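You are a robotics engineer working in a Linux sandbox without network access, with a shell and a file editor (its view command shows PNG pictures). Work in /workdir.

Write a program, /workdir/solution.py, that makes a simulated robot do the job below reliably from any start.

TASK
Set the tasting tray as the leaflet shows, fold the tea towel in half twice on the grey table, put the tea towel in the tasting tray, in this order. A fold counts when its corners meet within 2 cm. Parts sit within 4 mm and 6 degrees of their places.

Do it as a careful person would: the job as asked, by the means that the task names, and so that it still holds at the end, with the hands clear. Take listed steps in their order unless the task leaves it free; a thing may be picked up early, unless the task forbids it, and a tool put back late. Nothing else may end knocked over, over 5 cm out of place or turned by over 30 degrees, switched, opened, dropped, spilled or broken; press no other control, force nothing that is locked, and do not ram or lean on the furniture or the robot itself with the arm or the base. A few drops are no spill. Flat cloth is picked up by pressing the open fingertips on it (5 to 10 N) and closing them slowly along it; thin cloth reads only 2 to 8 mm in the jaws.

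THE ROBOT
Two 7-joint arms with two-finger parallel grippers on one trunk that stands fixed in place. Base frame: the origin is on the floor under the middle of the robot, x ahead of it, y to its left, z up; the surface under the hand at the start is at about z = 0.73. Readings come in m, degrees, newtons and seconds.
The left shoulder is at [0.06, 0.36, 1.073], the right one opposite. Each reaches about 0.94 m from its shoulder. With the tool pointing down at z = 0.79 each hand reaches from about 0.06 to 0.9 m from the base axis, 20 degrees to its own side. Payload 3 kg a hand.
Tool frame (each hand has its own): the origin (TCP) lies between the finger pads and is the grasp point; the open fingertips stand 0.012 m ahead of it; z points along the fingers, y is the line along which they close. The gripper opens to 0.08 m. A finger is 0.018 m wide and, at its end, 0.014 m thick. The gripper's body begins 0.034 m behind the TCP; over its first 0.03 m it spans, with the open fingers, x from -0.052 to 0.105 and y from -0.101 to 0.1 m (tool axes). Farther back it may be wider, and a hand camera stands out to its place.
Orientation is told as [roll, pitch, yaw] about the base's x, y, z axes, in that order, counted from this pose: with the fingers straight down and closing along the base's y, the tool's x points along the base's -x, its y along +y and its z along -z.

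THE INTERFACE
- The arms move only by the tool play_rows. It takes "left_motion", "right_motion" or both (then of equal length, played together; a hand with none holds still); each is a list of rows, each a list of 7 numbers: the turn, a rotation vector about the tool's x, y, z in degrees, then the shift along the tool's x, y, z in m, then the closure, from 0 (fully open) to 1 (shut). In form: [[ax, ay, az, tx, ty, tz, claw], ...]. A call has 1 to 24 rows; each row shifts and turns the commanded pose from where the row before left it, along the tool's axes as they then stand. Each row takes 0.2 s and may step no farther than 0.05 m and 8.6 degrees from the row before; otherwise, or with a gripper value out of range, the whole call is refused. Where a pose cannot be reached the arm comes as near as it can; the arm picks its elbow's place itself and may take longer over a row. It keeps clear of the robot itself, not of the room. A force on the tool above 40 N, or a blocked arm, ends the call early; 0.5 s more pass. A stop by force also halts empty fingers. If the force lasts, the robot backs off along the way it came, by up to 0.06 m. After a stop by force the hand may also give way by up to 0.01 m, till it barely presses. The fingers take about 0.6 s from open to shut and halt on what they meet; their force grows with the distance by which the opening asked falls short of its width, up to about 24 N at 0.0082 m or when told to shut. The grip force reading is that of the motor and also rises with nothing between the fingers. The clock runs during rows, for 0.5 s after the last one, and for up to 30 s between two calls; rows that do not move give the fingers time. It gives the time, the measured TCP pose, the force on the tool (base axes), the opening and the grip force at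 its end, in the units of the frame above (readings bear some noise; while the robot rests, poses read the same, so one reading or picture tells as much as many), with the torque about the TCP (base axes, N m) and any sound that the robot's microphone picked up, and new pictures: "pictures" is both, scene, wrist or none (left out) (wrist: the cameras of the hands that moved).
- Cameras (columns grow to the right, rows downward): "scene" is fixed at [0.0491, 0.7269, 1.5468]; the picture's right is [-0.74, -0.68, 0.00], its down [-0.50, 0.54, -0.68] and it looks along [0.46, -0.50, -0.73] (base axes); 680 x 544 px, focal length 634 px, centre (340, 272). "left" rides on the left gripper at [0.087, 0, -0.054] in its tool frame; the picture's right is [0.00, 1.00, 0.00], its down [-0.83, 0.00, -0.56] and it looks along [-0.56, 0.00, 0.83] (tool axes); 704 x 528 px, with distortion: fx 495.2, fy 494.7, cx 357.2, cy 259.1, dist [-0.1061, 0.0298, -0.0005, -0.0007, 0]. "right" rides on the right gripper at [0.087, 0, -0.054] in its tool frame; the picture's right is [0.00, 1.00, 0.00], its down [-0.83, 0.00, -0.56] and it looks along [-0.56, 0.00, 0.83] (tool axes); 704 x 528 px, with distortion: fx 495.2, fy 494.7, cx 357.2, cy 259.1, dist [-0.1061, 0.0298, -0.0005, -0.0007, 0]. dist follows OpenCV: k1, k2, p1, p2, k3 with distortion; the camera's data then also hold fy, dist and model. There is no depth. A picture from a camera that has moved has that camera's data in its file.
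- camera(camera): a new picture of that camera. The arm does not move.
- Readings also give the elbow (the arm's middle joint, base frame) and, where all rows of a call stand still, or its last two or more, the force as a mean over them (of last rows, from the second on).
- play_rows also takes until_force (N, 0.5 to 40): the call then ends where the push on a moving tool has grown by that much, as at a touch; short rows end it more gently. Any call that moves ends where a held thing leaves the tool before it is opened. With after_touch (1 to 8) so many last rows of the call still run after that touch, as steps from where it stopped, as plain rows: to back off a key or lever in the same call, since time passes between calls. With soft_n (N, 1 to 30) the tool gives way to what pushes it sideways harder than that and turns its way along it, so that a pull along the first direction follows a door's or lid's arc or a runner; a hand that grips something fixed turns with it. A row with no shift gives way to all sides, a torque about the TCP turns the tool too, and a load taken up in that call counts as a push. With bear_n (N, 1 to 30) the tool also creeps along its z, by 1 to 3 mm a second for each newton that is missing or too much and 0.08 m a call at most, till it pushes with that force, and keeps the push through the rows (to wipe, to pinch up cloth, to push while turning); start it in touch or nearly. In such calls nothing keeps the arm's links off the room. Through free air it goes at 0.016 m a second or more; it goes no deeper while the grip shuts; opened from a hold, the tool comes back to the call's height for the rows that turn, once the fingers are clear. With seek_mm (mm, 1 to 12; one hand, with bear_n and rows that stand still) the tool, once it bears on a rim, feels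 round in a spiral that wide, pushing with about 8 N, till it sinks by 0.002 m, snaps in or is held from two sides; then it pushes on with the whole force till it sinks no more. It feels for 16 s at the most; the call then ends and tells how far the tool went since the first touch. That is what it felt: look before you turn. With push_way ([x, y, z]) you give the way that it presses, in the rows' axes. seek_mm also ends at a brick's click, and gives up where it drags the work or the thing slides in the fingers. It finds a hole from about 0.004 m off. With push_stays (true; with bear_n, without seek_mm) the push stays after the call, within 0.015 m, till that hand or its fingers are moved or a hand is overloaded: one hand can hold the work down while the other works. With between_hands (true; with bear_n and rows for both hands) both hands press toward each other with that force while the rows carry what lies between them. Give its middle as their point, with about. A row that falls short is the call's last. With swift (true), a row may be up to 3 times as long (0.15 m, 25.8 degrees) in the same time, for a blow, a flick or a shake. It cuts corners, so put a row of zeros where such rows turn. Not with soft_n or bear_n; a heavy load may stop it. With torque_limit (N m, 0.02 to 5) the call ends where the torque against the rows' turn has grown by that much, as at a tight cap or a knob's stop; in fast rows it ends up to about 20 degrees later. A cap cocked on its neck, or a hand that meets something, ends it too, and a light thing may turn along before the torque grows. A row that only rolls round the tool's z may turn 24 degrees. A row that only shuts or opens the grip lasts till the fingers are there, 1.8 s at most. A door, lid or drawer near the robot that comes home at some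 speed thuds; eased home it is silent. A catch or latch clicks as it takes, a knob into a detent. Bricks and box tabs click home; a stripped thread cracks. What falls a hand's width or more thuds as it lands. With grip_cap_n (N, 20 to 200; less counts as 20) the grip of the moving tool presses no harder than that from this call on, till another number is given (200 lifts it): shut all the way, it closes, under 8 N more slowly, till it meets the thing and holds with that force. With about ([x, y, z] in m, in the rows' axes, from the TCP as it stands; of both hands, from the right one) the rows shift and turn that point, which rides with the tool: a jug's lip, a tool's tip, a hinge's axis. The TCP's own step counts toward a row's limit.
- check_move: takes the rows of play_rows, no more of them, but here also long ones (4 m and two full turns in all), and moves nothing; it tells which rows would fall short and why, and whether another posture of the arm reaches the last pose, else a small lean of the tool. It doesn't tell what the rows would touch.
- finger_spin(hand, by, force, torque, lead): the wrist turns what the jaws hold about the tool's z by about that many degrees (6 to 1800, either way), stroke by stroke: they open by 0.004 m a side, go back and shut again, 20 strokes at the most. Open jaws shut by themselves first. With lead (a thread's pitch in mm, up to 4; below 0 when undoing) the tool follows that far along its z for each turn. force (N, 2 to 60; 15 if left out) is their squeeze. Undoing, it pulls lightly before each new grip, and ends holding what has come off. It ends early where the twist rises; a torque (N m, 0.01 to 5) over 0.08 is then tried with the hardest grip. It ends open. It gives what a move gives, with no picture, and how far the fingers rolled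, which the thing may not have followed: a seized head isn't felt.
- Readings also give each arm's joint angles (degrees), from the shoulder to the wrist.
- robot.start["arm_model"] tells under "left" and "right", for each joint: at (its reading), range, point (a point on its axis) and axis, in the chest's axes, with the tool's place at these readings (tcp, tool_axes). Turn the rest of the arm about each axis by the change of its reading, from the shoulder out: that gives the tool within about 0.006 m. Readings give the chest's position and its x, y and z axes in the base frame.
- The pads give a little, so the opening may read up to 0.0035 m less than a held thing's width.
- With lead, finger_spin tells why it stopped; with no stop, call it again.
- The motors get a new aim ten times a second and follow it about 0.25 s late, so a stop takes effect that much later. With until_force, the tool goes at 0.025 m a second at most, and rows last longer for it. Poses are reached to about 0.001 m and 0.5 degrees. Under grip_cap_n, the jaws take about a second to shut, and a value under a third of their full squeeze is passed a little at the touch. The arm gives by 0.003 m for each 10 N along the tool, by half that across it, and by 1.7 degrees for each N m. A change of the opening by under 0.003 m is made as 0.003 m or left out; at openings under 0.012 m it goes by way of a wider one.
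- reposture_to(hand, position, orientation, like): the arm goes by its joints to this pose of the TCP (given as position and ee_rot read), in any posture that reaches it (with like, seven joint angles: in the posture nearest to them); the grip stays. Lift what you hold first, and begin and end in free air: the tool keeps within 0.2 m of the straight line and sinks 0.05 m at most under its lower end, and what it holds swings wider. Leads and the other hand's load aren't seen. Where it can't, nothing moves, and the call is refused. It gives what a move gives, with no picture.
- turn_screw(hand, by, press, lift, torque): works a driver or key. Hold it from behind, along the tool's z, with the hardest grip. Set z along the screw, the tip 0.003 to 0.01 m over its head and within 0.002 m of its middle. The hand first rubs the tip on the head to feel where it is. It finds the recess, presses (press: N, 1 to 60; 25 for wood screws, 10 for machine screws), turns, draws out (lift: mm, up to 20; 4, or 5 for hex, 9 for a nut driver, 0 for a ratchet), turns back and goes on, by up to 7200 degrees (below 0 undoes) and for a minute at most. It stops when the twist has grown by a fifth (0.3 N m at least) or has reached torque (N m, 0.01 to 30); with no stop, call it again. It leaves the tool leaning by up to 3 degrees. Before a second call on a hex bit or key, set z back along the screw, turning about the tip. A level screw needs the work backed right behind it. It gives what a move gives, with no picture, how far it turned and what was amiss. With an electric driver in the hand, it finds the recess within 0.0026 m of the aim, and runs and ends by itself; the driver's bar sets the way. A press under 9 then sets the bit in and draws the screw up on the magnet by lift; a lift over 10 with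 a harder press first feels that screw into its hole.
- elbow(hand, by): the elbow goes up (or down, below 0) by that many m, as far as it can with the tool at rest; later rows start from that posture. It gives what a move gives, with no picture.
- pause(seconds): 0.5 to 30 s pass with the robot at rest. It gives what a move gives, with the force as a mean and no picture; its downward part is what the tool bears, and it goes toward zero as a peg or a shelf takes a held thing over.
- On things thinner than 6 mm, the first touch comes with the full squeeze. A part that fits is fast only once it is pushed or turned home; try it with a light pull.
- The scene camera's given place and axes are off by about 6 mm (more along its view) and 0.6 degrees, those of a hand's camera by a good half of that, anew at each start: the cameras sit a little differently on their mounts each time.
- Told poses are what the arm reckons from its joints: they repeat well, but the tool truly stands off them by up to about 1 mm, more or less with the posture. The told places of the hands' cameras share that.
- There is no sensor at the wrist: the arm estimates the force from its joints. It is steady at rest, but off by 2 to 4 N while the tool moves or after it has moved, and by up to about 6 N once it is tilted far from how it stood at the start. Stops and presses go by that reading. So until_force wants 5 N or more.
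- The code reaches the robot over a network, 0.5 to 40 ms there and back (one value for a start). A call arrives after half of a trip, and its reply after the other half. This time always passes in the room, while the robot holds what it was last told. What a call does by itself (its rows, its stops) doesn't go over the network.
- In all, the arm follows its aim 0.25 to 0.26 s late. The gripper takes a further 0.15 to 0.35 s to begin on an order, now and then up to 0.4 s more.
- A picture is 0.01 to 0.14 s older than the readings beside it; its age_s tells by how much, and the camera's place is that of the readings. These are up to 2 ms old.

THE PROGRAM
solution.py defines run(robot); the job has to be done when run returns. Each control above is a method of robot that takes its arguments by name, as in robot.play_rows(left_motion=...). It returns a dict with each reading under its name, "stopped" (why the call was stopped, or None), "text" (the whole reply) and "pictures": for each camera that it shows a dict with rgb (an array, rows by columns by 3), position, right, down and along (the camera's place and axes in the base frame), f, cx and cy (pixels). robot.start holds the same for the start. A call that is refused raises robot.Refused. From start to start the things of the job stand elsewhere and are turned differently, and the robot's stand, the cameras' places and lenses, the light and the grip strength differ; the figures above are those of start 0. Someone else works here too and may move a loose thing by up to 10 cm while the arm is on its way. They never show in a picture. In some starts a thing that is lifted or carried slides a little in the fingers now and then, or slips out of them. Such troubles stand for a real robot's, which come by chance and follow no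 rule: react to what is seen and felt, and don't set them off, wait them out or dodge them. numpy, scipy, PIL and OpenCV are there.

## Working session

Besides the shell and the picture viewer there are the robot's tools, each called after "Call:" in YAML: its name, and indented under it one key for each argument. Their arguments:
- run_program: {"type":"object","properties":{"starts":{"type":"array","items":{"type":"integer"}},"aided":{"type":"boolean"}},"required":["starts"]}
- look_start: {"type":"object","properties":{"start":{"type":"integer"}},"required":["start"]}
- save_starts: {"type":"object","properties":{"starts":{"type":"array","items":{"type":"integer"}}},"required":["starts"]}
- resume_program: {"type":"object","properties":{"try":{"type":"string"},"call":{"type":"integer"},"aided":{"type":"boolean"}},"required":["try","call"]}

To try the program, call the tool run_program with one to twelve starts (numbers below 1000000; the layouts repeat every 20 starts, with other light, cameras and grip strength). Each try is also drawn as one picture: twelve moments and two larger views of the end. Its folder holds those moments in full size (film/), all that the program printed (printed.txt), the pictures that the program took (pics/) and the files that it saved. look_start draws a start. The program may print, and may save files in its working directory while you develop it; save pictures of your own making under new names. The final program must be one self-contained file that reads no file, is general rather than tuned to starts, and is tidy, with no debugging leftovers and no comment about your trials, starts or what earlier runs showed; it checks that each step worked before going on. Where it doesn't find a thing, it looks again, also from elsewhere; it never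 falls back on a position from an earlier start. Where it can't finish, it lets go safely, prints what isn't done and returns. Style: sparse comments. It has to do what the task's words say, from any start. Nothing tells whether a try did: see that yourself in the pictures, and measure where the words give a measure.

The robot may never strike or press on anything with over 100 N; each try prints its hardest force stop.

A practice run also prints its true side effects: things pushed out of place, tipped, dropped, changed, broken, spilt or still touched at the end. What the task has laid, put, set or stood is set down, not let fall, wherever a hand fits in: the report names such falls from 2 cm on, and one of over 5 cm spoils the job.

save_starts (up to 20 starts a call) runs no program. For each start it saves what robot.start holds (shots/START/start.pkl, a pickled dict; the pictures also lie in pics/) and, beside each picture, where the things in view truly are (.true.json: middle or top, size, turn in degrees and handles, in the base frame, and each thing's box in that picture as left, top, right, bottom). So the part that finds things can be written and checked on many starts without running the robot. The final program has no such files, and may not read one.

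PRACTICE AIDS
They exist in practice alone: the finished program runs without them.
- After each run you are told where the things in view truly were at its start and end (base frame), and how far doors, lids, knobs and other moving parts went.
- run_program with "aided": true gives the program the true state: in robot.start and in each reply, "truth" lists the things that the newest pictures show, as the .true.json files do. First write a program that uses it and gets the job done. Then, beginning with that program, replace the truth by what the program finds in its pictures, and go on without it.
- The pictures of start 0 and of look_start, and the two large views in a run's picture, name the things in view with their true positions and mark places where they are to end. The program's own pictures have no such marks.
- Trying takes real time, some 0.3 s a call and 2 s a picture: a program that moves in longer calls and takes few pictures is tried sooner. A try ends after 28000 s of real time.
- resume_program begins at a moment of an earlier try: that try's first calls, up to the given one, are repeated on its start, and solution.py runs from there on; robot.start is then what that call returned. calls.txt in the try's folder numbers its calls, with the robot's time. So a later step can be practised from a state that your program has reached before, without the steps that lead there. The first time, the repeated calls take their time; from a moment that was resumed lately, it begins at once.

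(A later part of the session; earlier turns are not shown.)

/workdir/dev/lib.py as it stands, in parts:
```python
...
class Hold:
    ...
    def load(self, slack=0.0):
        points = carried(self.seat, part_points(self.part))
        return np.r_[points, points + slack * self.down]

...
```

```bash
cd /workdir && cat src/50_cloth.py && cat src/30_arms.py
```

```text
# ---------------------------------------------------------------- seeing the towel

LONG, SHORT = 0.44, 0.29


def normal(v):
    return np.array([-v[1], v[0]])


def disc(radius):
    return cv2.getStructuringElement(cv2.MORPH_ELLIPSE, (2 * radius + 1,) * 2)


@dataclass
class Tip:
    point: np.ndarray
    inward: np.ndarray
    angle: float


class Cloth:
    """The towel's outline on a level plane, as one picture shows it."""

    def __init__(self, view, grid, tray, height=0.003):
        self.grid = grid
        rgb, valid = view.chart(grid, height)
        r, b = hues(blur(rgb, 1.0))
        grey = valid & (is_grey(r, b) > 0.5) & (rgb.mean(2) > 35)
        r, b = (v - (np.median(v[grey]) if grey.sum() > 2000 else 0) for v in (r, b))
        green = (-(r + b) / 2).astype(np.float32)
        local = tray.local(grid.points())
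        allowed = valid & ~((local[..., 0] < 0.045) & (local[..., 1] < 0.125)) & (rgb.max(2) > 14)
        deep = allowed & (green > 0.15) & (r < -0.12) & (b < -0.05)
        deep = cv2.morphologyEx(deep.astype(np.uint8), cv2.MORPH_OPEN, disc(2))
        beside = cv2.dilate(deep, disc(12))
        bare = grey & (beside == 0) & (np.abs(green) < 0.05)
        green -= cv2.blur(green * bare, (81, 81)) / (cv2.blur(bare.astype(np.float32), (81, 81)) + 0.01)
        # The pale stripes are only a little greener than the table.
        pale = allowed & (green > np.maximum(0.038, 0.45 * cv2.dilate(green * deep, disc(2)))) & (r < 0.05)
        mask = cv2.morphologyEx(pale.astype(np.uint8) & beside, cv2.MORPH_OPEN, disc(1))
        mask = cv2.morphologyEx(mask, cv2.MORPH_CLOSE, disc(7))
        contours = cv2.findContours(mask, cv2.RETR_EXTERNAL, cv2.CHAIN_APPROX_NONE)[0]
        contour = max(contours, key=cv2.contourArea, default=np.zeros((1, 1, 2), np.int32))
        self.mask = cv2.drawContours(np.zeros_like(mask), [contour], 0, 1, -1)
        self.area = self.mask.sum() * grid.cell ** 2
        self.middle = grid.xy(ndimage.center_of_mass(self.mask))
        self.outline = ndimage.gaussian_filter1d(grid.xy(contour[:, 0, ::-1]), 1.5, axis=0, mode="wrap")
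        self.seen = grid.read(cv2.erode(np.pad(valid[1:-1, 1:-1], 1).astype(np.uint8), disc(3)), self.outline) > 0.5
        self.whole = self.seen.mean() > 0.985
        a, c = slopes(blur(np.log(rgb[..., 0] + 8), 1.0))
        weave = (a + 1j * c) ** 4 / (a * a + c * c + 1e-6) ** 1.5 * cv2.erode(self.mask, disc(3))
        self.weave = [blur(v, 9) for v in (weave.real, weave.imag, np.abs(weave))]

    def covers(self, xy):
        return self.grid.read(self.mask, np.asarray(xy)) > 0.5

    def tips(self):
        """The outline's convex corners."""
        points = self.outline
        before, after = (np.roll(points, n, 0) - points for n in (28, -28))
        before, after = (v / (np.linalg.norm(v, axis=1)[:, None] + 1e-9) for v in (before, after))
        angle = np.degrees(np.arccos(np.clip((before * after).sum(1), -1, 1)))
        angle[~self.covers(points + 0.006 * (before + after)) | ~self.seen] = 180
        sharp = (angle < 130) & (angle == ndimage.minimum_filter1d(angle, 61, mode="wrap"))
        return [Tip(points[k], unit(before[k] + after[k]), angle[k]) for k in np.nonzero(sharp)[0]]

    def farthest(self, origin):
        """The outline's tip that lies farthest from this point."""
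        point = self.outline[np.linalg.norm(self.outline - origin[:2], axis=1).argmax()]
        near = block((-0.05, 0.05), (-0.05, 0.05), (0, 0), 0.003)[:, :2]
        near = near[np.linalg.norm(near, axis=1) < 0.05]
        inside = self.covers(point + near)
        return Tip(point, unit(near[inside].sum(0)), 360 * inside.mean())

    def deepest(self):
        return self.grid.xy(np.unravel_index(cv2.distanceTransform(self.mask, cv2.DIST_L2, 3).argmax(), self.mask.shape))

    def checks(self, points):
        """The way that the checks run at these points, as a fourfold angle in complex form."""
        real, imag, total = (self.grid.read(v, points) for v in self.weave)
        return (real + 1j * imag) / (total + 1e-3)

    def long_edge(self):
        """The two ends of the neatest long edge that lies on top, across the table; the checks run with it."""
        best = (np.inf, None)
        for corner, end in permutations(self.tips(), 2):
            along, length = unit(end.point - corner.point), dist(corner.point, end.point)
            side = np.sign(corner.inward @ normal(along)) * normal(along)
            if (70 < corner.angle < 122 and 0.4 < corner.inward @ along < 0.9 and end.inward @ along < -0.3
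                    and abs(along[1]) > 0.6 and 0.8 * LONG < length < 1.06 * LONG):
                ways = self.checks(corner.point + 0.028 * side + np.arange(0.04, 0.27, 0.01)[:, None] * along)
                first = ways[:5].mean()
                parallel = (first / complex(*along) ** 4).real / (abs(first) + 0.02)
                steady = (ways[11:].mean() * first.conjugate()).real / (abs(first) + 0.1)
                flaws = abs(length - LONG) / 0.02 + sum(max(0, tip.angle - 98) for tip in (corner, end)) / 15 - 0.3 * side[0]
                note("   edge", (corner.point * 1e3).round(), (end.point * 1e3).round(), round(steady, 2), round(parallel, 2), round(flaws, 2))
                if parallel > 0.84 and steady > 0.38:
                    best = min(best, (flaws, (corner, end)), key=lambda e: e[0])
        return best[1]

    def side(self, start, end):
        """The outline near the start of this side, as a line (point, direction)."""
        along = unit(end - start)
        run, off = (self.outline - start) @ along, (self.outline - start) @ normal(along)
        step = np.roll(self.outline, 5, 0) - np.roll(self.outline, -5, 0)
        near = (run > 0.012) & (run < 0.08) & (np.abs(off) < 0.03) & self.seen
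        near &= np.abs(step @ along) > 2 * np.abs(step @ normal(along))
        if near.sum() < 15:
            return None
        middle = np.median(self.outline[near], axis=0)
        if np.ptp(run[near]) < 0.04:
            return middle, along
        line = cv2.fitLine((self.outline[near] * 1e3).astype(np.float32), cv2.DIST_L1, 0, 0.01, 0.01).ravel()
        return line[2:] / 1e3, line[:2].astype(float)

    def corner(self, guess, first, second):
        """Where the two sides meet that run from about here in these directions, or None."""
        for _ in range(2):
            lines = [self.side(guess, guess + direction) for direction in (first, second)]
            if not all(lines) or abs(lines[0][1] @ normal(lines[1][1])) < 0.5:
                return None
            (p, u), (q, v) = lines
            guess = p + u * ((q - p) @ normal(v)) / (u @ normal(v))
        return guess

    def corners(self):
        """Near left, far left, far right and near right, taking the outline for a rectangle."""
        box = cv2.boxPoints(cv2.minAreaRect((self.outline * 1e3).astype(np.float32))).astype(float) / 1e3
        middle = box.mean(0)
        box = sorted(box, key=lambda p: -heading(p - middle))
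        box = [self.outline[((self.outline - middle) @ (unit(box[k] - box[k - 1]) + unit(box[k] - box[k - 3]))).argmax()]
               for k in range(4)]
        fitted = [self.corner(box[k], box[k - 1] - box[k], box[k - 3] - box[k]) for k in range(4)]
        return np.array([rough if fine is None else fine for rough, fine in zip(box, fitted)])

    def raggedness(self, corners):
        """How far the outline and the figure of these corners part."""
        figure = np.concatenate([np.linspace(corners[k - 1], corners[k], 150) for k in range(4)])
        gaps = np.linalg.norm(figure[:, None] - self.outline[::2], axis=2)
        return float(max(gaps.min(0).max(), gaps.min(1).max()))

# ---------------------------------------------------------------- the arms

def hand_points(width):
    """The hand with its camera, in the tool's axes."""
    tip = block((-0.009, 0.009), (width / 2, width / 2 + 0.014), (-0.005, 0.012))
    root = block((-0.012, 0.012), (width / 2 + 0.008, width / 2 + 0.026), (-0.034, -0.014))
    return np.r_[tip, root, tip * [1, -1, 1], root * [1, -1, 1],
                 block((-0.026, 0.026), (-0.103, 0.103), (-0.034, -0.034)),
                 block((-0.03, 0.03), (-0.103, 0.103), (-0.11, -0.07), 0.04),
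                 block((-0.053, -0.026), (-0.019, 0.019), (-0.08, -0.043), 0.013),
                 block((0.072, 0.112), (-0.016, 0.016), (-0.08, -0.044), 0.014),
                 block((0.03, 0.07), (0, 0), (-0.07, -0.07), 0.02),
                 block((-0.05, 0.05), (-0.05, 0.05), (-0.26, -0.11), 0.05)]


def strain(hand, point, axes):
    """0 where the arm stands easily, over 1 where it cannot stand."""
    reach = point - 0.207 * axes[:, 2] - SHOULDER[hand]
    outward = unit(reach - axes[:, 2] * (reach @ axes[:, 2]))
    span = np.linalg.norm(reach - 0.088 * outward)
    twist = np.degrees(np.arctan2(np.cross(-axes[:, 0], outward) @ axes[:, 2], -axes[:, 0] @ outward))
    inward = twist if hand == "right" else -twist
    return max(0.0, (0.29 - span) / 0.075, (span - 0.64) / 0.07, (-inward - 85) / 28, (inward - 120) / 50)


def between(a, b, t):
    turn = Rotation.from_matrix(a[1].T @ b[1]).as_rotvec()
    return a[0] + (b[0] - a[0]) * t, a[1] @ Rotation.from_rotvec(turn * t).as_matrix()


class Arms:
    def __init__(self, robot):
        self.robot, self.now = robot, robot.start
        self.opening = {h: 0.08 if self.width(h) > 0.07 else 0.0 for h in HANDS}
        self.mount = {h: np.zeros(6) for h in HANDS}
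        self.lens = {h: np.linalg.inv(frame(*self.pose(h))) @ camera_frame(self.now["pictures"][h]) for h in HANDS}

    def point(self, hand):
        return np.array(self.now[hand + "_position"], float)

    def axes(self, hand):
        roll, pitch, yaw = self.now[hand + "_ee_rot"]
        return tool(yaw, pitch, roll)

    def pose(self, hand):
        return self.point(hand), self.axes(hand)

    def width(self, hand):
        return self.now[hand + "_gripper_width"]

    def force(self, hand):
        return np.array(self.now[hand + "_contact_force"], float)

    def look(self, hand):
        picture = self.robot.camera(camera=hand)["pictures"][hand]
        return View(picture, self.lens[hand], self.width(hand), self.mount[hand])

    def play(self, rows, **options):
        """Play rows for each hand; returns why they stopped early, if they did."""
        for k in range(0, len(next(iter(rows.values()))), 24):
            motions = {hand + "_motion": some[k:k + 24] for hand, some in rows.items()}
            self.now = self.robot.play_rows(pictures="none", **motions, **options)
            if self.now["stopped"]:
                return self.now["stopped"]
        return None

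    def follow(self, paths, step=0.04, **options):
        """Lead each hand through its (point, axes) poses, in step with the other."""
        last = {hand: self.pose(hand) for hand in paths}
        rows = {hand: [] for hand in paths}
        for goals in zip(*paths.values()):
            legs = {hand: (last[hand], (np.asarray(p, float), axes)) for hand, (p, axes) in zip(paths, goals)}
            count = int(np.ceil(max(max(np.linalg.norm(b[0] - a[0]) / step, 1e-3,
                                        np.degrees(Rotation.from_matrix(a[1].T @ b[1]).magnitude()) / 8)
                                    for a, b in legs.values())))
            for hand, leg in legs.items():
                for k in range(count):
                    (p, axes), (q, turned) = between(*leg, k / count), between(*leg, (k + 1) / count)
                    turn = Rotation.from_matrix(axes.T @ turned).as_rotvec(degrees=True)
                    rows[hand].append([*turn.tolist(), *((q - p) @ axes).tolist(), 1 - self.opening[hand] / 0.08])
                last[hand] = leg[1]
        return self.play(rows, **options)

    def move(self, hand, point, axes=None, step=0.04, **options):
        return self.follow({hand: [(point, self.axes(hand) if axes is None else axes)]}, step, **options)

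    def shift(self, hands, by, step=0.04, **options):
        return self.follow({h: [(self.point(h) + by, self.axes(h))] for h in hands}, step, **options)

    def settle(self, hand, point, axes, step=0.02):
        for _ in range(3):
            stopped = self.move(hand, point, axes, step)
            if stopped or np.linalg.norm(self.point(hand) - point) < 0.0007:
                return stopped
        return None

    def grip(self, hands, opening, rows=1, still=np.zeros(3)):
        """Set the opening; the finger on the side that still points to keeps its place."""
        steps = {}
        for hand in hands:
            widths = np.linspace(min(self.width(hand), 0.08), opening, rows + 1)
            steps[hand] = [[0.0] * 3 + ((a - b) / 2 * still @ self.axes(hand)).tolist() + [float(np.clip(1 - b / 0.08, 0, 1))]
                           for a, b in zip(widths, widths[1:])]
            self.opening[hand] = opening
        return self.play(steps)

    def wait(self, seconds):
        self.now = self.robot.pause(seconds=seconds)

    def untangle(self, hand):
        """Near its limits an arm swings the elbow out and keeps it there; bring it back in free air."""
        joints = self.now[hand + "_joint angles"]
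        if abs(joints[2]) > 60 or abs(joints[0]) > 90:
            try:
                self.now = self.robot.reposture_to(hand=hand, position=PARK[hand].tolist(), orientation=[0, 0, 0],
                                                   like=[0, -20, 0, 140, 0, 60, 0])
            except self.robot.Refused:
                pass


class Bench:
    """What is known of the table, and how to move over it."""

    def __init__(self, robot):
        self.arms = Arms(robot)
        self.tray = None
        self.near_edge = None
        self.leaflet = None
        self.loose = {}
        self.seated = []

    def foot_of(self, part):
        return at(self.tray.pocket(part.pocket), part.seat) if part in self.seated else self.loose.get(part)

    def leaflet_x(self, y):
        return self.leaflet[0] + self.leaflet[1] * y

    def room(self, points, without=()):
        """The least gap between these points and the things on the table."""
        height, gaps = points[:, 2] - TABLE, [np.ones(len(points))]
        for part in LEAFLET_ORDER:
            foot = self.foot_of(part)
            if foot is not None and part not in without:
                gaps.append(np.maximum(np.linalg.norm(points[:, :2] - foot[:2], axis=1) - part.radius,
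                                       points[:, 2] - foot[2] - part.height))
        if self.tray and "tray" not in without:
            local = self.tray.local(points)
            gaps.append(np.maximum(self.tray.gap(points), height - np.where(local[:, 0] > 0.04, WALL, DECK)))
        if self.leaflet and self.tray:
            before = (self.leaflet_x(points[:, 1]) + 0.5 * height - points[:, 0]) * 0.89 - 0.004
            gaps.append(np.max([before, height - 0.27, 0.11 - self.tray.local(points)[:, 1]], axis=0))
        return float(np.min(gaps))

    def travel(self, hand, point, axes, load=None, without=(), margin=0.012, step=0.04):
        """Go up, across and down, as low as clears everything; it ends higher if there is no room."""
        arms = self.arms
        body = hand_points(max(arms.width(hand), arms.opening[hand]))
        body = body if load is None else np.r_[body, load]
        point = np.array(point, float)
        while self.room(body @ axes.T + point, without) < min(margin, 0.008) and point[2] < 1.12:
            point[2] += 0.004
        start, goal = arms.pose(hand), (point, axes)
        detours = [0.0] if load is None or dist(start[0], point) < 0.1 else [0.0, 0.05, 0.1]
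        sideways = np.cross(UP, unit((point - start[0]) * [1, 1, 0])) * np.sign(start[0][1] - point[1])
        long_way = abs(heading(-start[1][:, 0]) - heading(-axes[:, 0])) > 180

        def route(level, detour):
            a, b = ((np.r_[p[:2], max(p[2], level)], r) for p, r in (start, goal))
            if long_way:
                return [a, ((a[0] + b[0]) / 2, tool()), b]
            return [a] + [(p + detour * sideways, r) for p, r in (between(a, b, t) for t in (0.3, 0.8)) if detour] + [b]

        def clear(poses):
            for a, b in zip(poses, poses[1:]):
                turn = np.degrees(Rotation.from_matrix(a[1].T @ b[1]).magnitude())
                for t in np.linspace(0, 1, int(max(dist(a[0], b[0]) / 0.012, turn / 6)) + 2):
                    p, r = between(a, b, t)
                    if self.room(body @ r.T + p, without) <= margin:
                        return False
            return True

        routes = (route(level, d) for level in np.arange(min(start[0][2], point[2]), 1.12, 0.01) for d in detours)
        path = next(filter(clear, routes), route(1.12, 0.0))
        path = ([path[0]] * 2 if path[0][0][2] > start[0][2] + 0.002 else []) + path[1:]
        path += [path[-1], goal] if path[-1][0][2] > point[2] + 0.002 else []
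        stopped = arms.follow({hand: path}, step)
        if stopped or np.linalg.norm(arms.point(hand) - point) > 0.012:
            raise Trouble(f"the {hand} hand did not arrive ({stopped})")

    def park(self, hand):
        self.travel(hand, PARK[hand], tool())
        self.arms.untangle(hand)

    def viewpoint(self, hand, target, distance, yaw=0.0, pitch=30.0):
        """A pose with the target in the middle of the hand's picture."""
        def cost(pose, change):
            tight = ramp(self.room(hand_points(0.08) @ pose[1].T + pose[0]), 0.03, 0.0)
            return change + 3 * strain(hand, *pose) ** 2 + 9 * tight

        options = []
        for turn in (0, -20, 20):
            for lean in range(-15, 56, 5):
                axes = tool(yaw + turn, lean)
                pose = (target - axes @ (LENS + distance * LENS_AXIS), axes)
                options.append((cost(pose, abs(lean - pitch) / 30 + abs(turn) / 30), pose))
        return min(options, key=lambda o: o[0])[1]

    def look_at(self, hand, target, distance, yaw=0.0, pitch=30.0):
        self.arms.opening[hand] = 0.08
        self.travel(hand, *self.viewpoint(hand, target, distance, yaw, pitch), margin=0.025, step=0.048)
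        return self.arms.look(hand)

    def find_tray(self):
        places = [(0.5, -0.33), (0.42, -0.42), (0.62, -0.3), (0.4, -0.15), (0.6, -0.55), (0.55, 0.0), (0.45, -0.65)]
        for xy in ([self.tray.row] if self.tray else []) + places:
            view = self.look_at("right", at(xy), 0.48)
            score, tray = spot_tray(view, Grid.around(xy, 0.36, 0.001), self.seated)
            note("tray", round(score, 2), tray)
            if score > 0.5:
                self.tray = tray
                return view
        raise Trouble("the tray was not found")

    def note_borders(self, view):
        low = self.tray.spot(0, 0.12) - [0.22, 0]
        edge, leaflet = spot_borders(view, Grid(low, low + [0.7, 0.55], 0.001))
        self.near_edge, self.leaflet = edge or self.near_edge, leaflet or self.leaflet

    def calibrate(self, hand, views, marks_in, layout, slack):
        """Fit the camera's offset on its mount; marks_in(view) gives the points of the layout that a view shows."""
        mount = self.arms.mount[hand]
        counts = {}
        for depth in (0.0, -0.005, 0.005, -0.01, 0.01):
            mount[:] = [0, 0, depth, 0, 0, 0]
            counts[depth] = sum(len(marks_in(view)) for view in views)
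            if counts[depth] >= 2.5 * len(views):
                break
        mount[2] = max(counts, key=counts.get)
        for _ in range(2):
            marks = [marks_in(view) for view in views]
            if sum(len(m) > 1 for m in marks) < len(views) - 1:
                return False
            fitted, misfit = fit_mount(list(zip(views, marks)), mount, layout, slack)
            note("mount", hand, np.round(fitted * 1e3, 1), round(misfit, 2), [len(m) for m in marks], counts)
            if misfit > 1.5:
                return False
            mount[:] = fitted
        return True

    def calibrate_right(self):
        """On the tray's pockets."""
        for _ in range(3):
            views = [self.find_tray()]
            views += [self.look_at("right", at(self.tray.row, DECK), distance, yaw, 15)
                      for yaw, distance in ((75, 0.24), (-75, 0.24), (0, 0.2))]
            layout = {k: at(self.tray.pocket(k), DECK) for k in range(3)}
            if self.calibrate("right", views, lambda view: fit_pockets(view, self.tray)[1], layout, 0.05):
                self.tray = fit_pockets(views[-1], self.tray)[0] or self.tray
                return
        raise Trouble("the views of the tray do not agree")

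    def calibrate_left(self):
        """On the loose parts, whose places the right hand's camera has given."""
        self.park("right")
        known = {part: foot + UP * part.face[0][0] for part, foot in self.loose.items()}
        target = np.mean(sorted(known.values(), key=lambda p: dist(p, SHOULDER["left"]))[:3], axis=0)
        views = [self.look_at("left", target, distance, yaw, 15) for yaw, distance in ((0, 0.42), (-100, 0.27), (-30, 0.25))]

        def marks_in(view):
            feet = {part: fit_part(view, part, foot) for part, foot in self.loose.items() if view.sees(known[part])}
            return {part: foot + UP * part.face[0][0] for part, foot in feet.items()
                    if foot is not None and dist(foot, known[part]) < 0.025}

        self.calibrate("left", views, marks_in, known, 0.002)
        self.park("left")
```

```bash
cd /workdir && for f in dev/xm.py dev/xn.py dev/xo.py dev/dbg.py dev/r2.py rx rs mk show dev/dat.py; do echo "### $f"; cat $f; done
```

```text
### dev/xm.py
def tilted(yaw, lean): return Rotation.from_rotvec(np.radians(lean) * np.r_[way(yaw + 90), 0]).as_matrix() @ tool(yaw)
def pair(xy, z, gap, turn, lean, rock=0.0):
    d = np.r_[way(turn), 0]; R = Rotation.from_rotvec(np.radians(rock) * np.r_[way(turn + 90), 0]).as_matrix()
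    if gap < .02: return {"right": [(at(xy, z), tool(turn))]}
    return {"left": [(at(xy, z) + R @ d * gap / 2, tilted(turn - 180, -lean))], "right": [(at(xy, z) - R @ d * gap / 2, tilted(turn, -lean * 1.7))]}
def m_pinch(f, a, b, opening, inset, lean, depth=.0025):
    A = f.arms; mid = (a + b) / 2; gap = dist(a, b) - 2 * inset; turn = heading(a - b)
    A.opening = dict(left=opening, right=opening)
    A.follow({h: [(np.r_[A.point(h)[:2], 1.05], tool(FACING[h]))] for h in HANDS})
    A.follow(pair(mid, .25, max(gap, .3), turn, lean)); A.follow(pair(mid, .1, gap, turn, lean)); A.follow(pair(mid, .032, gap, turn, lean), .02)
    for h in HANDS: f.press(h, depth)
    A.grip(list(HANDS), 0.0, 3); A.grip(list(HANDS), 0.0)
    A.shift(list(HANDS), .02 * UP, .005); rec(f, "held")
    return mid, dist(*(A.point(h) for h in HANDS)) + .001, turn
def land(f, y, gap, lean, hang, rocking):
    A = f.arms; z = hang + .05
    f.carry(pair((.5, y), z, gap, 90, lean), .03); A.wait(1); rec(f, "hung")
    if rocking:
        for r in rocking:
            f.carry(pair((.5, y), z + gap / 2 * np.sin(np.radians(abs(r))), gap, 90, lean, r), .03); A.wait(.5)
        rec(f, "rocked")
    f.carry(pair((f.near - .03, y), z, gap, 90, lean), .03); A.wait(.5)
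    f.carry(pair((f.near - .025, y), hang - .06, gap, 90, lean), .02); rec(f, "ready")
    f.carry(pair((f.near + .03, y), .04, gap, 90, lean), .02)
    f.carry(pair((f.near + hang + .025, y), .022, gap, 90, lean), .02); rec(f, "laid")
    hs = list(HANDS) if gap > .02 else ["right"]
    A.grip(hs, .02); A.shift(hs, np.r_[.04, 0, .002], .01); A.shift(hs, .08 * UP)
    A.follow({h: [(A.point(h) + np.r_[.1 * OUTWARD[h], .1], tool(FACING[h]))] for h in hs})
    f.place = np.array([f.near + .04 + hang / 2, y]); f.folds += 1
    c = f.look().corners(); rec(f, "look", corners=c); return c
def run(robot):
    b = restore(robot, RUN); f = TowelFolder(b); A = f.arms
    c = f.look().corners(); rec(f, "look", False, corners=c)
    mid, gap, turn = m_pinch(f, (c[0] + c[1]) / 2, (c[2] + c[3]) / 2, OPEN1, INSET1, 0)
    f.carry(pair(mid, .19, gap, turn, 0), .02)
    c = land(f, .05, gap, 0, .145, ROCK1)
    if INSET2:
        mid, gap, turn = m_pinch(f, (c[1] + c[2]) / 2, (c[0] + c[3]) / 2, OPEN2, INSET2, 16, .003)
    else:
        b.park("left"); mid, gap, turn = c.mean(0), 0, heading(c[1] + c[2] - c[0] - c[3])
        f.pinch({"right": (mid, turn)}, OPEN2, depth=.003); rec(f, "held")
    f.carry(pair(mid, .27, gap, turn, 16), .02)
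    land(f, .05, gap, 16, .22, ROCK2)
### dev/xn.py
def leaned(yaw, lean): return Rotation.from_rotvec(np.radians(lean) * np.r_[way(yaw + 180), 0]).as_matrix() @ tool(yaw)
def run(robot):
    b = restore(robot, RUN); f = TowelFolder(b); A = f.arms; R = ["right"]; tray = b.tray
    f.place = np.array([.48, .12]); f.folds = 1
    c = f.look().corners()
    b.park("left"); turn = heading(c[1] + c[2] - c[0] - c[3]); d = way(turn)
    xy = (c[0] + c[3]) / 2 + .027 * d + OFF * normal(d)
    f.pinch({"right": (xy, turn)}, OPEN, depth=.003); rec(f, "held")
    go = lambda xy, z, axes, step=.02: f.carry({"right": [(at(xy, z), axes)]}, step)
    go(xy, .27, tool(turn)); go((f.near - .03, .05), .27, tool(90), .03); A.wait(.5); rec(f, "hung")
    go((f.near - .025, .05), .16, tool(90)); go((f.near + .03, .05), .04, tool(90)); go((f.near + .245, .05), .024, leaned(90, -15)); rec(f, "laid")
    A.grip(R, .03); A.shift(R, np.r_[.02, 0, .05], .01); A.shift(R, .08 * UP)
    f.place = np.array([f.near + .15, .1]); f.folds = 2
    c = f.look().corners(); rec(f, "look", corners=c)
    b.park("left"); turn = heading(c[1] + c[2] - c[0] - c[3]); d = way(turn)
    if MODE == "fold":
        xy = c[2] + AT * normal(d) + (.006 - OPEN3 / 2) * d
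        f.pinch({"right": (xy, turn + 90)}, OPEN3, .025, .003, -d); rec(f, "held"); A.look("right")
        go(xy - .1 * d, .27, tool(turn + 90)); A.wait(.5); rec(f, "hung"); A.look("right")
        yaw = tray.yaw + 90; side = AT - .072
        go(tray.spot(.09, side), .3, tool(yaw), .03); go(tray.spot(.08, side), .245, tool(yaw)); A.wait(1)
        go(tray.spot(.16, side), .2, tool(yaw), .03); rec(f, "touch"); go(tray.spot(.27, side), .035, tool(yaw)); rec(f, "laid")
    else:
        xy = c[3] + AT * normal(d) - (.008 - OPEN3 / 2) * d
        f.pinch({"right": (xy, turn + 90)}, OPEN3, .025, .003, d); rec(f, "held"); A.look("right")
        go(xy + .1 * d, .27, tool(turn + 90)); A.wait(.5); rec(f, "hung"); A.look("right")
        yaw = tray.yaw - 90; side = .072 - AT
        go(xy + .1 * d, .3, tool(0), .03); go(tray.spot(.09, side), .3, tool(yaw), .03); go(tray.spot(.08, side), .245, tool(yaw)); A.wait(1)
        go(tray.spot(.16, side), .2, tool(yaw), .03); go(tray.spot(.27, side), .035, tool(yaw)); rec(f, "laid")
    A.grip(R, .03); A.look("right"); A.shift(R, np.r_[.01, 0, .05], .01); A.shift(R, .08 * UP)
    f.place = tray.spot(.18, 0); c = f.look().corners(); rec(f, "look", corners=c)
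### dev/xo.py
def run(robot):
    b = restore(robot, RUN); f = TowelFolder(b); A = f.arms; R = ["right"]
    f.place = np.array([.48, .12]); f.folds = 1
    c = f.look().corners()
    b.park("left"); turn = heading(c[1] + c[2] - c[0] - c[3]); d = way(turn)
    xy = (c[0] + c[3]) / 2 + INSET * d - .003 * normal(d)
    A.opening["right"] = BITES[0][0]
    b.travel("right", at(xy, .05), tool(turn)); A.move("right", at(xy, .028), tool(turn), .02)
    for k, (opening, depth, shut) in enumerate(BITES):
        if k:
            A.shift(R, (depth + .004) * UP, .005); A.grip(R, opening, 2)
        f.press("right", depth)
        A.grip(R, shut, 3); A.grip(R, shut); note("W", A.width("right"), A.force("right")); A.look("right")
    A.shift(R, .02 * UP, .005); rec(f, "held")
    go = lambda xy, z, axes, step=.02: f.carry({"right": [(at(xy, z), axes)]}, step)
    go(xy, .27, tool(turn)); go((f.near - .03, .05), .27, tool(90), .03); A.wait(.5); rec(f, "hung"); A.look("right")
    go((f.near - .025, .05), .14, tool(90)); go((f.near + .03, .05), .04, tool(90)); go((f.near + .225, .05), .024, tool(90)); rec(f, "laid")
    A.grip(R, .03); A.shift(R, np.r_[.03, 0, .01], .01); A.shift(R, .08 * UP); rec(f, "free")
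### dev/dbg.py


import time as _time, pickle as _pickle
_log = open("log.txt", "w", buffering=1)
_trace = open("trace.txt", "w", buffering=1)
_t0 = _time.time()
_n = [0, 0.0]
np.set_printoptions(suppress=True, linewidth=200, legacy="1.25")
def note(*a):
    print("%4.0f %4.0f #%d" % (_time.time() - _t0, _n[1], _n[0]), *a, file=_log)
class Traced:
    def __init__(self, robot):
        self._r = robot; self.start = robot.start; self.Refused = robot.Refused; self.truth = {}
        self._see(robot.start)
        try: _pickle.dump(Arms(robot).lens, open("lens.pkl", "wb"))
        except Exception: pass
    def _see(self, r):
        for t in r.get("truth") or []:
            if "centre" in t or t["name"] not in self.truth: self.truth[t["name"]] = t
    def __getattr__(self, name):
        f = getattr(self._r, name)
        def g(**k):
            r = f(**k); _n[0] += 1; self.last = r; _n[1] = r.get("time", _n[1]); self._see(r)
            s = "#%d %.1f %s " % (_n[0], _n[1], name)
            for h in ("left", "right"):
                if h + "_motion" in k:
                    m = np.array(k[h + "_motion"])
                    s += "%s[%d %s c%.2f] p%s r%s f%s w%.4f g%.0f " % (h[0].upper(), len(m), (m[:, 3:6].sum(0) * 1e3).round(1), m[-1, 6], np.array(r[h + "_position"]), np.array(r[h + "_ee_rot"]), np.array(r[h + "_contact_force"]), r[h + "_gripper_width"], r[h + "_grip_force"])
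            s += str({a: b for a, b in k.items() if "motion" not in a and a != "pictures"}) + " " + str(r.get("stopped") or "")
            extra = [l for l in r.get("text", "").splitlines() if l.strip() and not l.startswith(("left_", "right_", "time", "chest", "stopped", "right joints", "left joints"))]
            print(s, *([] if name == "camera" else extra), file=_trace)
            return r
        return g
TRUE = dict(zip([p.name for p in LEAFLET_ORDER], ['tasting cup', 'infuser basket', 'cup lid', 'sand timer', 'leaf caddy', 'caddy lid']))
def spy(folder, shot=True):
    robot = folder.arms.robot
    if not robot.truth: return ""
    if shot: robot.camera(camera="scene")
    t = robot.truth.get("tea towel")
    if not t or "own_corners" not in t: return "?"
    c = np.array(t["own_corners"])
    return "T%s o%.2f S%d/%d" % (str((c * 1e3 - [0, 0, 730]).round().astype(int).tolist()).replace(" ", ""), t["lies_open"], round(max(np.linalg.norm(p - q) for p in c for q in c) * 1e3), round(max(dist(p, q) for p in c for q in c) * 1e3))
import json as _json
_data = open("data.txt", "w", buffering=1)
V = {}
def rec(folder, tag, shot=True, **k):
    robot = folder.arms.robot
    if shot and robot.truth: robot.camera(camera="scene")
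    t = robot.truth.get("tea towel") or {}
    A = folder.arms
    d = dict(tag=tag, n=_n[0], t=_n[1], T=t.get("own_corners"), top=t.get("top_z"), **{h: A.point(h).tolist() + A.now[h + "_ee_rot"] + [A.width(h)] for h in HANDS}, **k)
    print(_json.dumps(d, default=lambda a: np.asarray(a).tolist()), file=_data)
def draw_variants(rng):
    for k, o in CHOICES.items(): V[k] = o[rng.integers(len(o))]
### dev/r2.py
def run(robot):
    bench = Bench(Traced(robot))
    try:
        bench.park("left")
        bench.calibrate_right()
        setter = TraySetter(bench)
        setter.survey(CUP)
        bench.calibrate_left()
        setter.run()
        _pickle.dump((bench.tray.row, bench.tray.yaw, bench.near_edge, bench.leaflet, bench.arms.mount, _n[0]), open("state.pkl", "wb"))
        f = TowelFolder(bench); t0 = _n[1]; done = 0
        note("TRAYDONE", bench.near_edge, bench.leaflet, f.home - [f.near, f.right])
        rng = np.random.default_rng(int(abs(bench.tray.row[0]) * 1e7) % 100000); draw_variants(rng)
        while _n[1] - t0 < BUDGET and done < CYCLES:
            try:
                if f.folds == 0: draw_variants(rng)
                if f.step():
                    done += 1; note("CYCLE", done)
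                    if done < CYCLES: f.fetch(f.look())
            except Trouble as t:
                note("TROUBLE", t); f.recover()
    except Trouble as t:
        note("GAVE UP", t)
### rx
#!/bin/bash
# rx FILE [python]: build a resume experiment
cd /workdir; echo "RUN='012_start3'; $2" > /tmp/cfg.py; ./mk dev/dbg.py dev/states.py $1 /tmp/cfg.py
### rs
#!/bin/bash
# rs RUN STEPS [extra python]: build a towel-only resume program
cd /workdir; echo "RUN='$1'; STEPS=$2; $3" > /tmp/cfg.py; ./mk dev/dbg.py dev/states.py dev/x1.py /tmp/cfg.py
### mk
#!/bin/bash
# usage: ./mk [extra files]  -> solution.py ; lib.py holds the sources without extras
cd /workdir; cat src/*.py > dev/lib.py; cat src/*.py "$@" > solution.py; python3 -m py_compile solution.py
### show
#!/bin/bash
python3 dev/dat.py $1; grep ' W ' runs/$1/log.txt; n=$(grep "camera': 'right'" runs/$1/trace.txt | cut -d' ' -f1 | tr -d '#' | tail -${2:-6} | paste -sd,); python3 dev/zoom.py ${3:-3} 100 $1@$n; python3 -c "
import cv2; i=cv2.imread('view/a.png'); cv2.imwrite('view/a.png',cv2.resize(i,None,fx=.7,fy=.7,interpolation=cv2.INTER_AREA))"
### dev/dat.py
import json,sys,numpy as np
def rows(run): return [json.loads(l) for l in open(f'/workdir/runs/{run}/data.txt')]
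mm=lambda a: str((np.array(a)*1e3).round().astype(int).tolist()).replace(' ','')
if __name__=='__main__':
    for d in rows(sys.argv[1]):
        if len(sys.argv)>2 and not int(sys.argv[2])<=d['n']<=int(sys.argv[3]): continue
        hs=[mm(np.array(d[h][:3])-[0,0,.73])+' w%.1f'%(d[h][6]*1e3) for h in ('left','right') if d[h][2]<.9]
        if d['tag']=='seen': print(d['n'],'seen',mm(d['guess']),d['seen'] and mm(d['seen']))
        elif d['tag']!='flat': print(d['n'],d['tag'],mm(np.array(d['T'])-[0,0,.73]),*hs)
```

```bash
cd /workdir && cat src/00_head.py && ls runs | tail -30 && nproc && free -g
```

```text
"""Set the tasting tray, fold the tea towel in half twice and put it in the tray."""
from dataclasses import dataclass
from itertools import permutations

import cv2
import numpy as np
from scipy import ndimage
from scipy.optimize import least_squares
from scipy.spatial.transform import Rotation

TABLE = 0.73
HANDS = ("left", "right")
SHOULDER = {"left": np.array([0.06, 0.36, 1.073]), "right": np.array([0.06, -0.36, 1.073])}
PARK = {"left": np.array([0.42, 0.45, 1.1]), "right": np.array([0.42, -0.42, 1.1])}
LENS = np.array([0.087, 0.0, -0.054])
LENS_AXIS = np.array([-0.56, 0.0, 0.83])
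UP = np.array([0.0, 0.0, 1.0])


class Trouble(Exception):
    """A step did not work; it may be tried again."""


def unit(v):
    v = np.asarray(v, float)
    return v / max(np.linalg.norm(v), 1e-9)


def dist(a, b):
    return float(np.linalg.norm(np.asarray(a)[:2] - np.asarray(b)[:2]))


def at(xy, height=0.0):
    """The point at this height over the table."""
    return np.array([xy[0], xy[1], TABLE + height])


def heading(v):
    return float(np.degrees(np.arctan2(v[1], v[0])))


def way(degrees):
    return np.array([np.cos(np.radians(degrees)), np.sin(np.radians(degrees))])


def wrap(degrees):
    return (degrees + 180) % 360 - 180


def spin(degrees):
    return Rotation.from_euler("z", degrees, degrees=True).as_matrix()


def tool(yaw=0.0, pitch=0.0, roll=0.0):
    return Rotation.from_euler("xyz", [roll, pitch, yaw], degrees=True).as_matrix() @ np.diag([-1.0, 1.0, -1.0])


def frame(point, axes):
    return np.r_[np.c_[axes, point], [[0, 0, 0, 1]]]


def carried(matrix, points):
    return points @ matrix[:3, :3].T + matrix[:3, 3]


def ramp(value, low, high):
    return np.clip((value - low) / (high - low), 0, 1)


def block(x, y, z, step=0.008):
    """Points that fill a box."""
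    axes = [np.linspace(a, b, int(np.ceil(abs(b - a) / step)) + 1) for a, b in (x, y, z)]
    return np.stack(np.meshgrid(*axes), -1).reshape(-1, 3)


036_start10
037_start10
038_start10
039_start3
040_start3
041_start3
042_start3
043_start11
043_start13
043_start16
043_start17
043_start3
043_start9
044_start3
045_start3
046_start16
047_start3
048_start3
049_start16
050_start3
051_start3
052_start3
053_start3
054_start3
055_start3
056_start3
057_start3
058_start3
059_start3
060_start3
2
               total        used        free      shared  buff/cache   available
Mem:               3           0           3           0           0           3
Swap:              0           0           0
```

```bash
cd /workdir && python3 - <<'E'
import json,glob
f=sorted(glob.glob('shots/3/pics/*scene*.true.json'))[0]
d=json.load(open(f))
for t in (d if isinstance(d,list) else d.get('things',d)):
    if 'towel' in t['name'] or 'tray' in t['name']: print(t)
E
ls runs/060_start3; cat runs/060_start3/printed.txt | head; grep -h "LOOK" runs/043_start*/log.txt | cut -c1-170 | head -70
```

```text
{'name': 'tea towel', 'centre': [0.586, 0.281, 0.752], 'corners': [[0.465, 0.27, 0.732], [0.473, 0.212, 0.754], [0.707, 0.286, 0.742], [0.716, 0.368, 0.732]], 'top_z': 0.796, 'own_corners': [[0.465, 0.27, 0.732], [0.576, 0.24, 0.731], [0.716, 0.368, 0.732], [0.685, 0.277, 0.766]], 'lies_open': 0.19, 'box': [142, 175, 238, 252]}
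{'name': 'tasting tray', 'top': [0.643, -0.315, 0.736], 'size': [0.198, 0.262], 'yaw': -90.0}
{'name': 'tasting tray', 'centre': [0.595, -0.315, 0.744], 'size': [0.21, 0.37, 0.028], 'yaw': -90.0, 'tilt': 0, 'foot_top_z': [0.73, 0.758], 'box': [238, 297, 497, 509]}
{'name': 'tasting tray leaflet', 'centre': [0.868, 0.018, 0.863], 'size': [0.42, 0.193, 0.265], 'yaw': -90.0, 'tilt': 0, 'foot_top_z': [0.73, 0.995], 'box': [277, 121, 479, 303]}
calls.txt
data.txt
film
film.png
lens.pkl
log.txt
pics
printed.txt
solution.py
trace.txt
 202  208 #188 LOOK 0 area 0.0244 True [291.  93. 253.  43.] rag 49 T[[313,163,1],[407,144,1],[556,292,1],[484,206,25]] o0.19 S275/275 [[319, 156], [576, 292], [575, 199]
 425  353 #250 LOOK 0 area 0.1134 True [269. 441. 255. 433.] rag 20 T[[228,434,7],[509,448,14],[487,10,11],[261,90,28]] o0.87 S497/497 [[248, 466], [516, 451], [487, 11],
 533  421 #280 LOOK 0 area 0.0740 True [281. 210. 277. 514.] rag 55 T[[229,485,1],[473,360,12],[238,0,10],[473,159,1]] o0.57 S485/485 [[232, 497], [477, 358], [463, 149],
 586  473 #301 LOOK 0 area 0.1235 True [294. 437. 276. 421.] rag 10 T[[542,474,13],[248,470,1],[246,51,8],[533,41,1]] o0.95 S516/516 [[252, 470], [546, 479], [529, 42], [
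 615  507 #320 LOOK 0 area 0.1236 True [272. 435. 287. 433.] rag 7 T[[507,494,13],[241,472,1],[247,42,1],[535,63,1]] o0.95 S522/521 [[239, 472], [510, 499], [532, 64], [2
 626  527 #329 LOOK 0 area 0.1240 True [273. 436. 287. 434.] rag 7 T[[507,494,13],[241,472,1],[247,42,1],[535,63,1]] o0.95 S522/521 [[240, 473], [511, 499], [531, 64], [2
 844  679 #393 LOOK 0 area 0.0742 True [278. 428.  64. 484.] rag 41 T[[285,-3,1],[362,137,1],[222,485,18],[467,381,20]] o0.57 S492/492 [[219, 507], [470, 388], [283, 3], 
 907  738 #414 LOOK 0 area 0.1008 True [269. 423. 214. 431.] rag 22 T[[317,51,3],[421,71,1],[499,459,1],[246,482,14]] o0.77 S447/447 [[233, 480], [502, 461], [455, 40], [
 918  760 #423 LOOK 0 area 0.1006 True [270. 426. 212. 431.] rag 23 T[[317,51,3],[421,71,1],[499,459,1],[246,482,14]] o0.77 S447/447 [[232, 479], [501, 459], [454, 35], [
 928  781 #432 LOOK 0 area 0.1009 True [269. 418. 213. 432.] rag 22 T[[317,51,3],[421,71,1],[499,459,1],[246,482,14]] o0.77 S447/447 [[231, 479], [499, 459], [454, 44], [
 203  222 #187 LOOK 0 area 0.0248 True [269. 137. 233. 115.] rag 52 T[[422,97,1],[505,45,1],[700,125,1],[571,22,5]] o0.19 S279/279 [[482, 150], [751, 136], [655, 38], [42
 330  303 #219 LOOK 0 area 0.0659 True [228. 243. 274. 489.] rag 37 T[[419,359,11],[580,207,11],[395,-142,10],[651,-11,1]] o0.51 S502/502 [[392, 352], [579, 222], [652, -
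 390  354 #240 LOOK 0 area 0.1257 True [284. 436. 292. 448.] rag 18 T[[357,307,2],[635,327,12],[703,-101,4],[421,-128,15]] o0.96 S535/535 [[355, 314], [638, 330], [707, -
 399  367 #248 LOOK 0 area 0.1254 True [280. 437. 290. 442.] rag 15 T[[363,303,1],[637,325,12],[704,-107,4],[423,-127,15]] o0.95 S533/533 [[362, 309], [641, 327], [708, -
 408  380 #256 LOOK 0 area 0.1250 True [278. 437. 290. 440.] rag 17 T[[368,302,1],[641,323,11],[707,-108,4],[425,-127,15]] o0.95 S532/532 [[366, 308], [644, 326], [709, -
 417  392 #264 LOOK 0 area 0.1252 True [278. 437. 290. 439.] rag 18 T[[370,302,1],[643,323,11],[708,-108,4],[427,-126,15]] o0.95 S531/531 [[368, 309], [646, 326], [712, -
 428  404 #272 LOOK 0 area 0.1254 True [279. 437. 291. 440.] rag 17 T[[370,302,1],[643,323,11],[708,-108,4],[427,-126,15]] o0.95 S531/531 [[368, 309], [646, 326], [712, -
 437  416 #280 LOOK 0 area 0.1253 True [278. 437. 290. 439.] rag 17 T[[370,302,1],[643,323,11],[708,-108,4],[427,-126,15]] o0.95 S531/531 [[368, 308], [646, 326], [712, -
 445  428 #288 LOOK 0 area 0.1252 True [279. 437. 290. 439.] rag 16 T[[370,302,1],[643,323,11],[708,-108,4],[427,-126,15]] o0.95 S531/531 [[368, 310], [646, 327], [711, -
 459  446 #298 LOOK 0 area 0.1251 True [278. 437. 291. 439.] rag 17 T[[370,301,2],[643,323,11],[709,-109,4],[427,-127,15]] o0.95 S532/532 [[368, 308], [646, 325], [713, -
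 504  490 #319 LOOK 0 area 0.1240 True [275. 444. 289. 443.] rag 13 T[[409,318,1],[672,301,15],[666,-139,4],[386,-117,14]] o0.94 S524/524 [[404, 319], [679, 306], [669, -
 542  522 #342 LOOK 1 area 0.0631 True [134. 437. 147. 452.] rag 8 T[[644,297,30],[661,294,16],[651,-140,1],[639,-126,20]] o0.48 S438/437 [[536, 315], [668, 296], [654, -
 592  550 #359 LOOK 2 area 0.0336 True [147. 247.  80. 225.] rag 28 T[[593,-152,6],[626,-123,5],[647,-114,1],[591,-106,5]] o0.26 S66/66 [[515, 89], [661, 90], [610, -152]
 618  570 #369 LOOK 2 area 0.0335 True [149. 244.  87. 227.] rag 26 T[[586,-160,5],[620,-130,4],[640,-122,1],[584,-114,6]] o0.26 S66/66 [[513, 86], [662, 78], [605, -159]
 647  590 #379 LOOK 2 area 0.0334 True [149. 242.  89. 225.] rag 26 T[[577,-169,4],[611,-140,3],[631,-132,1],[575,-124,5]] o0.26 S66/65 [[506, 74], [655, 65], [595, -169]
 665  606 #389 LOOK 2 area 0.0331 True [145. 239.  91. 225.] rag 27 T[[574,-176,3],[608,-147,2],[628,-138,1],[572,-131,6]] o0.26 S66/66 [[497, 65], [642, 58], [594, -176]
 688  626 #399 LOOK 2 area 0.0328 True [148. 236.  96. 225.] rag 22 T[[571,-180,3],[606,-149,2],[626,-143,1],[570,-135,6]] o0.25 S66/66 [[495, 62], [643, 51], [596, -181]
 755  671 #418 LOOK 2 area 0.0438 True [149. 291. 180. 237.] rag 34 T[[741,-415,11],[716,-385,17],[636,-262,1],[583,-277,6]] o0.33 S210/210 [[487, -266], [633, -233], [74
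 798  701 #431 LOOK 2 area 0.0190 True [145. 178. 102. 109.] rag 19 T[[504,-107,4],[565,-119,1],[553,-18,2],[473,-12,1]] o0.15 S141/141 [[436, -67], [538, 35], [586, -136
 199  215 #193 LOOK 0 area 0.0288 True [179. 103. 272. 230.] rag 47 T[[523,188,18],[612,166,1],[805,265,1],[673,159,25]] o0.22 S293/292 [[662, 333], [821, 252], [782, 157
 313  281 #224 LOOK 0 area 0.0596 True [ 46. 355. 271. 435.] rag 30 T[[499,360,1],[606,251,1],[530,-89,4],[757,79,2]] o0.47 S450/450 [[497, 354], [542, 363], [756, 80], [
 429  361 #256 LOOK 0 area 0.0721 True [239. 181. 282. 449.] rag 48 T[[591,317,5],[744,237,9],[519,-80,1],[747,71,3]] o0.56 S403/403 [[534, 366], [744, 251], [743, 69], [
 492  404 #277 LOOK 0 area 0.0723 True [235. 211. 284. 467.] rag 55 T[[546,314,2],[726,255,9],[517,-105,1],[745,57,3]] o0.56 S420/420 [[509, 363], [725, 269], [744, 59], 
 548  445 #298 LOOK 0 area 0.0722 True [232. 218. 279. 472.] rag 55 T[[534,323,2],[710,273,9],[518,-110,8],[740,71,3]] o0.56 S433/433 [[492, 368], [709, 285], [736, 69], 
 622  493 #319 LOOK 0 area 0.1050 True [257. 386. 289. 377.] rag 18 T[[526,261,18],[722,323,10],[808,-49,3],[521,-65,14]] o0.79 S437/437 [[476, 312], [732, 330], [809, -4
 753  574 #350 LOOK 0 area 0.0698 True [229. 215. 285. 467.] rag 42 T[[518,314,36],[707,245,8],[516,-108,1],[742,70,1]] o0.54 S423/422 [[488, 356], [703, 275], [731, 62],
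1002  735 #414 LOOK 0 area 0.0793 True [127. 404. 236. 402.] rag 45 T[[730,-14,14],[496,-53,4],[478,300,18],[556,359,18]] o0.60 S417/416 [[467, 338], [591, 363], [735, -1
1061  778 #435 LOOK 0 area 0.0801 True [143. 445. 255. 407.] rag 43 T[[737,-37,13],[495,-63,3],[489,316,3],[610,371,19]] o0.62 S449/449 [[495, 329], [625, 391], [739, -39
 317  337 #291 LOOK 0 area 0.0244 True [297. 104. 259.  44.] rag 39 T[[522,78,1],[619,44,1],[758,236,1],[691,115,43]] o0.19 S284/284 [[525, 77], [784, 223], [794, 119], [
 436  408 #320 LOOK 0 area 0.0703 True [187. 246. 288. 470.] rag 37 T[[441,359,2],[589,226,1],[461,-131,5],[688,38,1]] o0.55 S490/490 [[425, 336], [598, 265], [689, 37], 
 514  459 #340 LOOK 0 area 0.1171 True [266. 396. 290. 390.] rag 38 T[[431,288,31],[645,295,1],[742,-88,10],[457,-99,15]] o0.89 S488/488 [[417, 288], [682, 304], [743, -8
 566  504 #360 LOOK 0 area 0.1229 True [284. 440. 285. 416.] rag 13 T[[413,307,18],[682,320,1],[731,-106,8],[443,-96,19]] o0.93 S521/521 [[409, 311], [692, 333], [732, -1
 617  546 #380 LOOK 0 area 0.1251 True [274. 441. 284. 432.] rag 15 T[[415,321,1],[680,322,1],[731,-102,7],[444,-102,20]] o0.96 S528/528 [[420, 319], [693, 338], [732, -1
 727  622 #413 LOOK 0 area 0.0727 True [251. 240. 238. 508.] rag 31 T[[434,332,8],[603,157,10],[378,-146,2],[626,-32,1]] o0.57 S481/481 [[420, 339], [618, 185], [605, -55
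 844  697 #443 LOOK 0 area 0.0509 True [171. 384.  48. 418.] rag 45 T[[469,331,20],[615,195,7],[425,-87,17],[406,-72,20]] o0.40 S420/420 [[461, 288], [618, 221], [464, -1
1080  842 #505 LOOK 0 area 0.0640 True [171. 354. 207. 425.] rag 47 T[[624,-46,5],[490,-75,9],[583,313,1],[460,358,8]] o0.50 S436/436 [[411, 309], [582, 311], [622, -41],
1130  890 #526 LOOK 0 area 0.0483 True [186. 296. 210. 446.] rag 54 T[[592,-11,6],[454,-65,17],[465,313,13],[585,224,1]] o0.37 S378/378 [[456, 307], [640, 279], [590, -12
 213  230 #192 LOOK 0 area 0.0250 True [270.  57. 264.  60.] rag 45 T[[465,270,2],[576,240,1],[716,368,2],[685,277,36]] o0.19 S269/269 [[463, 266], [720, 350], [720, 293]
 435  380 #255 LOOK 0 area 0.0835 True [263. 434.  98. 406.] rag 37 T[[389,281,37],[637,269,2],[456,-121,13],[476,-54,37]] o0.63 S430/430 [[379, 318], [637, 268], [464, -
 501  428 #276 LOOK 0 area 0.0905 True [278. 435. 145. 433.] rag 17 T[[397,353,20],[658,279,3],[535,-138,12],[530,-51,4]] o0.70 S510/510 [[390, 351], [659, 279], [538, -1
 559  475 #296 LOOK 0 area 0.0930 True [271. 435. 163. 454.] rag 17 T[[411,347,22],[658,270,4],[542,-149,13],[507,-77,4]] o0.71 S513/513 [[399, 346], [659, 269], [544, -1
 608  517 #316 LOOK 0 area 0.0941 True [273. 432. 165. 453.] rag 16 T[[419,349,17],[668,268,4],[550,-149,13],[508,-74,4]] o0.72 S515/515 [[408, 348], [669, 266], [553, -1
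 709  588 #348 LOOK 0 area 0.0644 True [279. 201. 251. 523.] rag 51 T[[391,434,5],[623,270,5],[399,-75,20],[595,80,5]] o0.50 S509/509 [[389, 442], [613, 276], [589, 77], 
 756  636 #370 LOOK 0 area 0.1245 True [286. 446. 275. 434.] rag 11 T[[663,354,1],[377,321,7],[393,-104,1],[673,-92,5]] o0.95 S532/532 [[379, 327], [664, 354], [673, -92]
 812  679 #393 LOOK 1 area 0.0548 True [130. 437.  94. 441.] rag 21 T[[661,340,1],[578,330,11],[608,-91,3],[647,-96,5]] o0.42 S436/436 [[532, 347], [662, 340], [646, -96]
 193  207 #182 LOOK 0 area 0.0259 True [109. 280.  48. 262.] rag 29 T[[349,224,1],[447,190,1],[590,345,1],[565,367,1]] o0.20 S270/270 [[566, 370], [625, 278], [365, 173],
 426  355 #245 LOOK 0 area 0.0411 True [ 40. 424. 116. 448.] rag 54 T[[411,249,2],[270,467,11],[273,83,1],[317,77,15]] o0.31 S393/393 [[247, 459], [286, 466], [415, 63], 
 526  424 #275 LOOK 0 area 0.0733 True [250. 206. 279. 483.] rag 62 T[[492,249,8],[310,392,8],[499,48,8],[263,-39,7]] o0.55 S434/434 [[289, 399], [490, 251], [497, 46], [
 603  479 #296 LOOK 0 area 0.0733 True [257. 214. 283. 495.] rag 62 T[[516,342,8],[322,479,11],[518,135,7],[285,11,24]] o0.56 S470/469 [[303, 488], [515, 343], [515, 130]
 652  527 #316 LOOK 0 area 0.1196 True [237. 427. 286. 389.] rag 37 T[[530,500,8],[340,402,9],[299,38,1],[569,76,1]] o0.91 S517/517 [[306, 427], [532, 498], [586, 74], [3
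 748  602 #348 LOOK 0 area 0.0672 True [243. 194. 278. 490.] rag 41 T[[298,24,15],[515,176,11],[278,504,4],[483,357,25]] o0.52 S481/480 [[293, 509], [493, 371], [520, 178
 812  654 #368 LOOK 0 area 0.1220 True [270. 435. 286. 400.] rag 23 T[[585,21,1],[297,43,9],[304,457,18],[545,444,23]] o0.92 S519/519 [[294, 438], [563, 455], [585, 20], 
 845  689 #386 LOOK 0 area 0.1182 True [255. 432. 285. 407.] rag 20 T[[585,36,1],[298,42,9],[275,461,13],[510,452,23]] o0.90 S526/526 [[273, 444], [527, 462], [585, 34], 
 889  731 #406 LOOK 0 area 0.1212 True [257. 435. 267. 423.] rag 18 T[[579,13,1],[324,50,1],[298,454,17],[550,436,25]] o0.92 S523/523 [[311, 452], [568, 447], [579, 12], 
 979  801 #437 LOOK 0 area 0.0663 True [ 47. 429. 276. 521.] rag 29 T[[309,-13,13],[513,123,20],[349,511,1],[377,281,23]] o0.51 S526/526 [[311, 496], [357, 506], [520, 10
```

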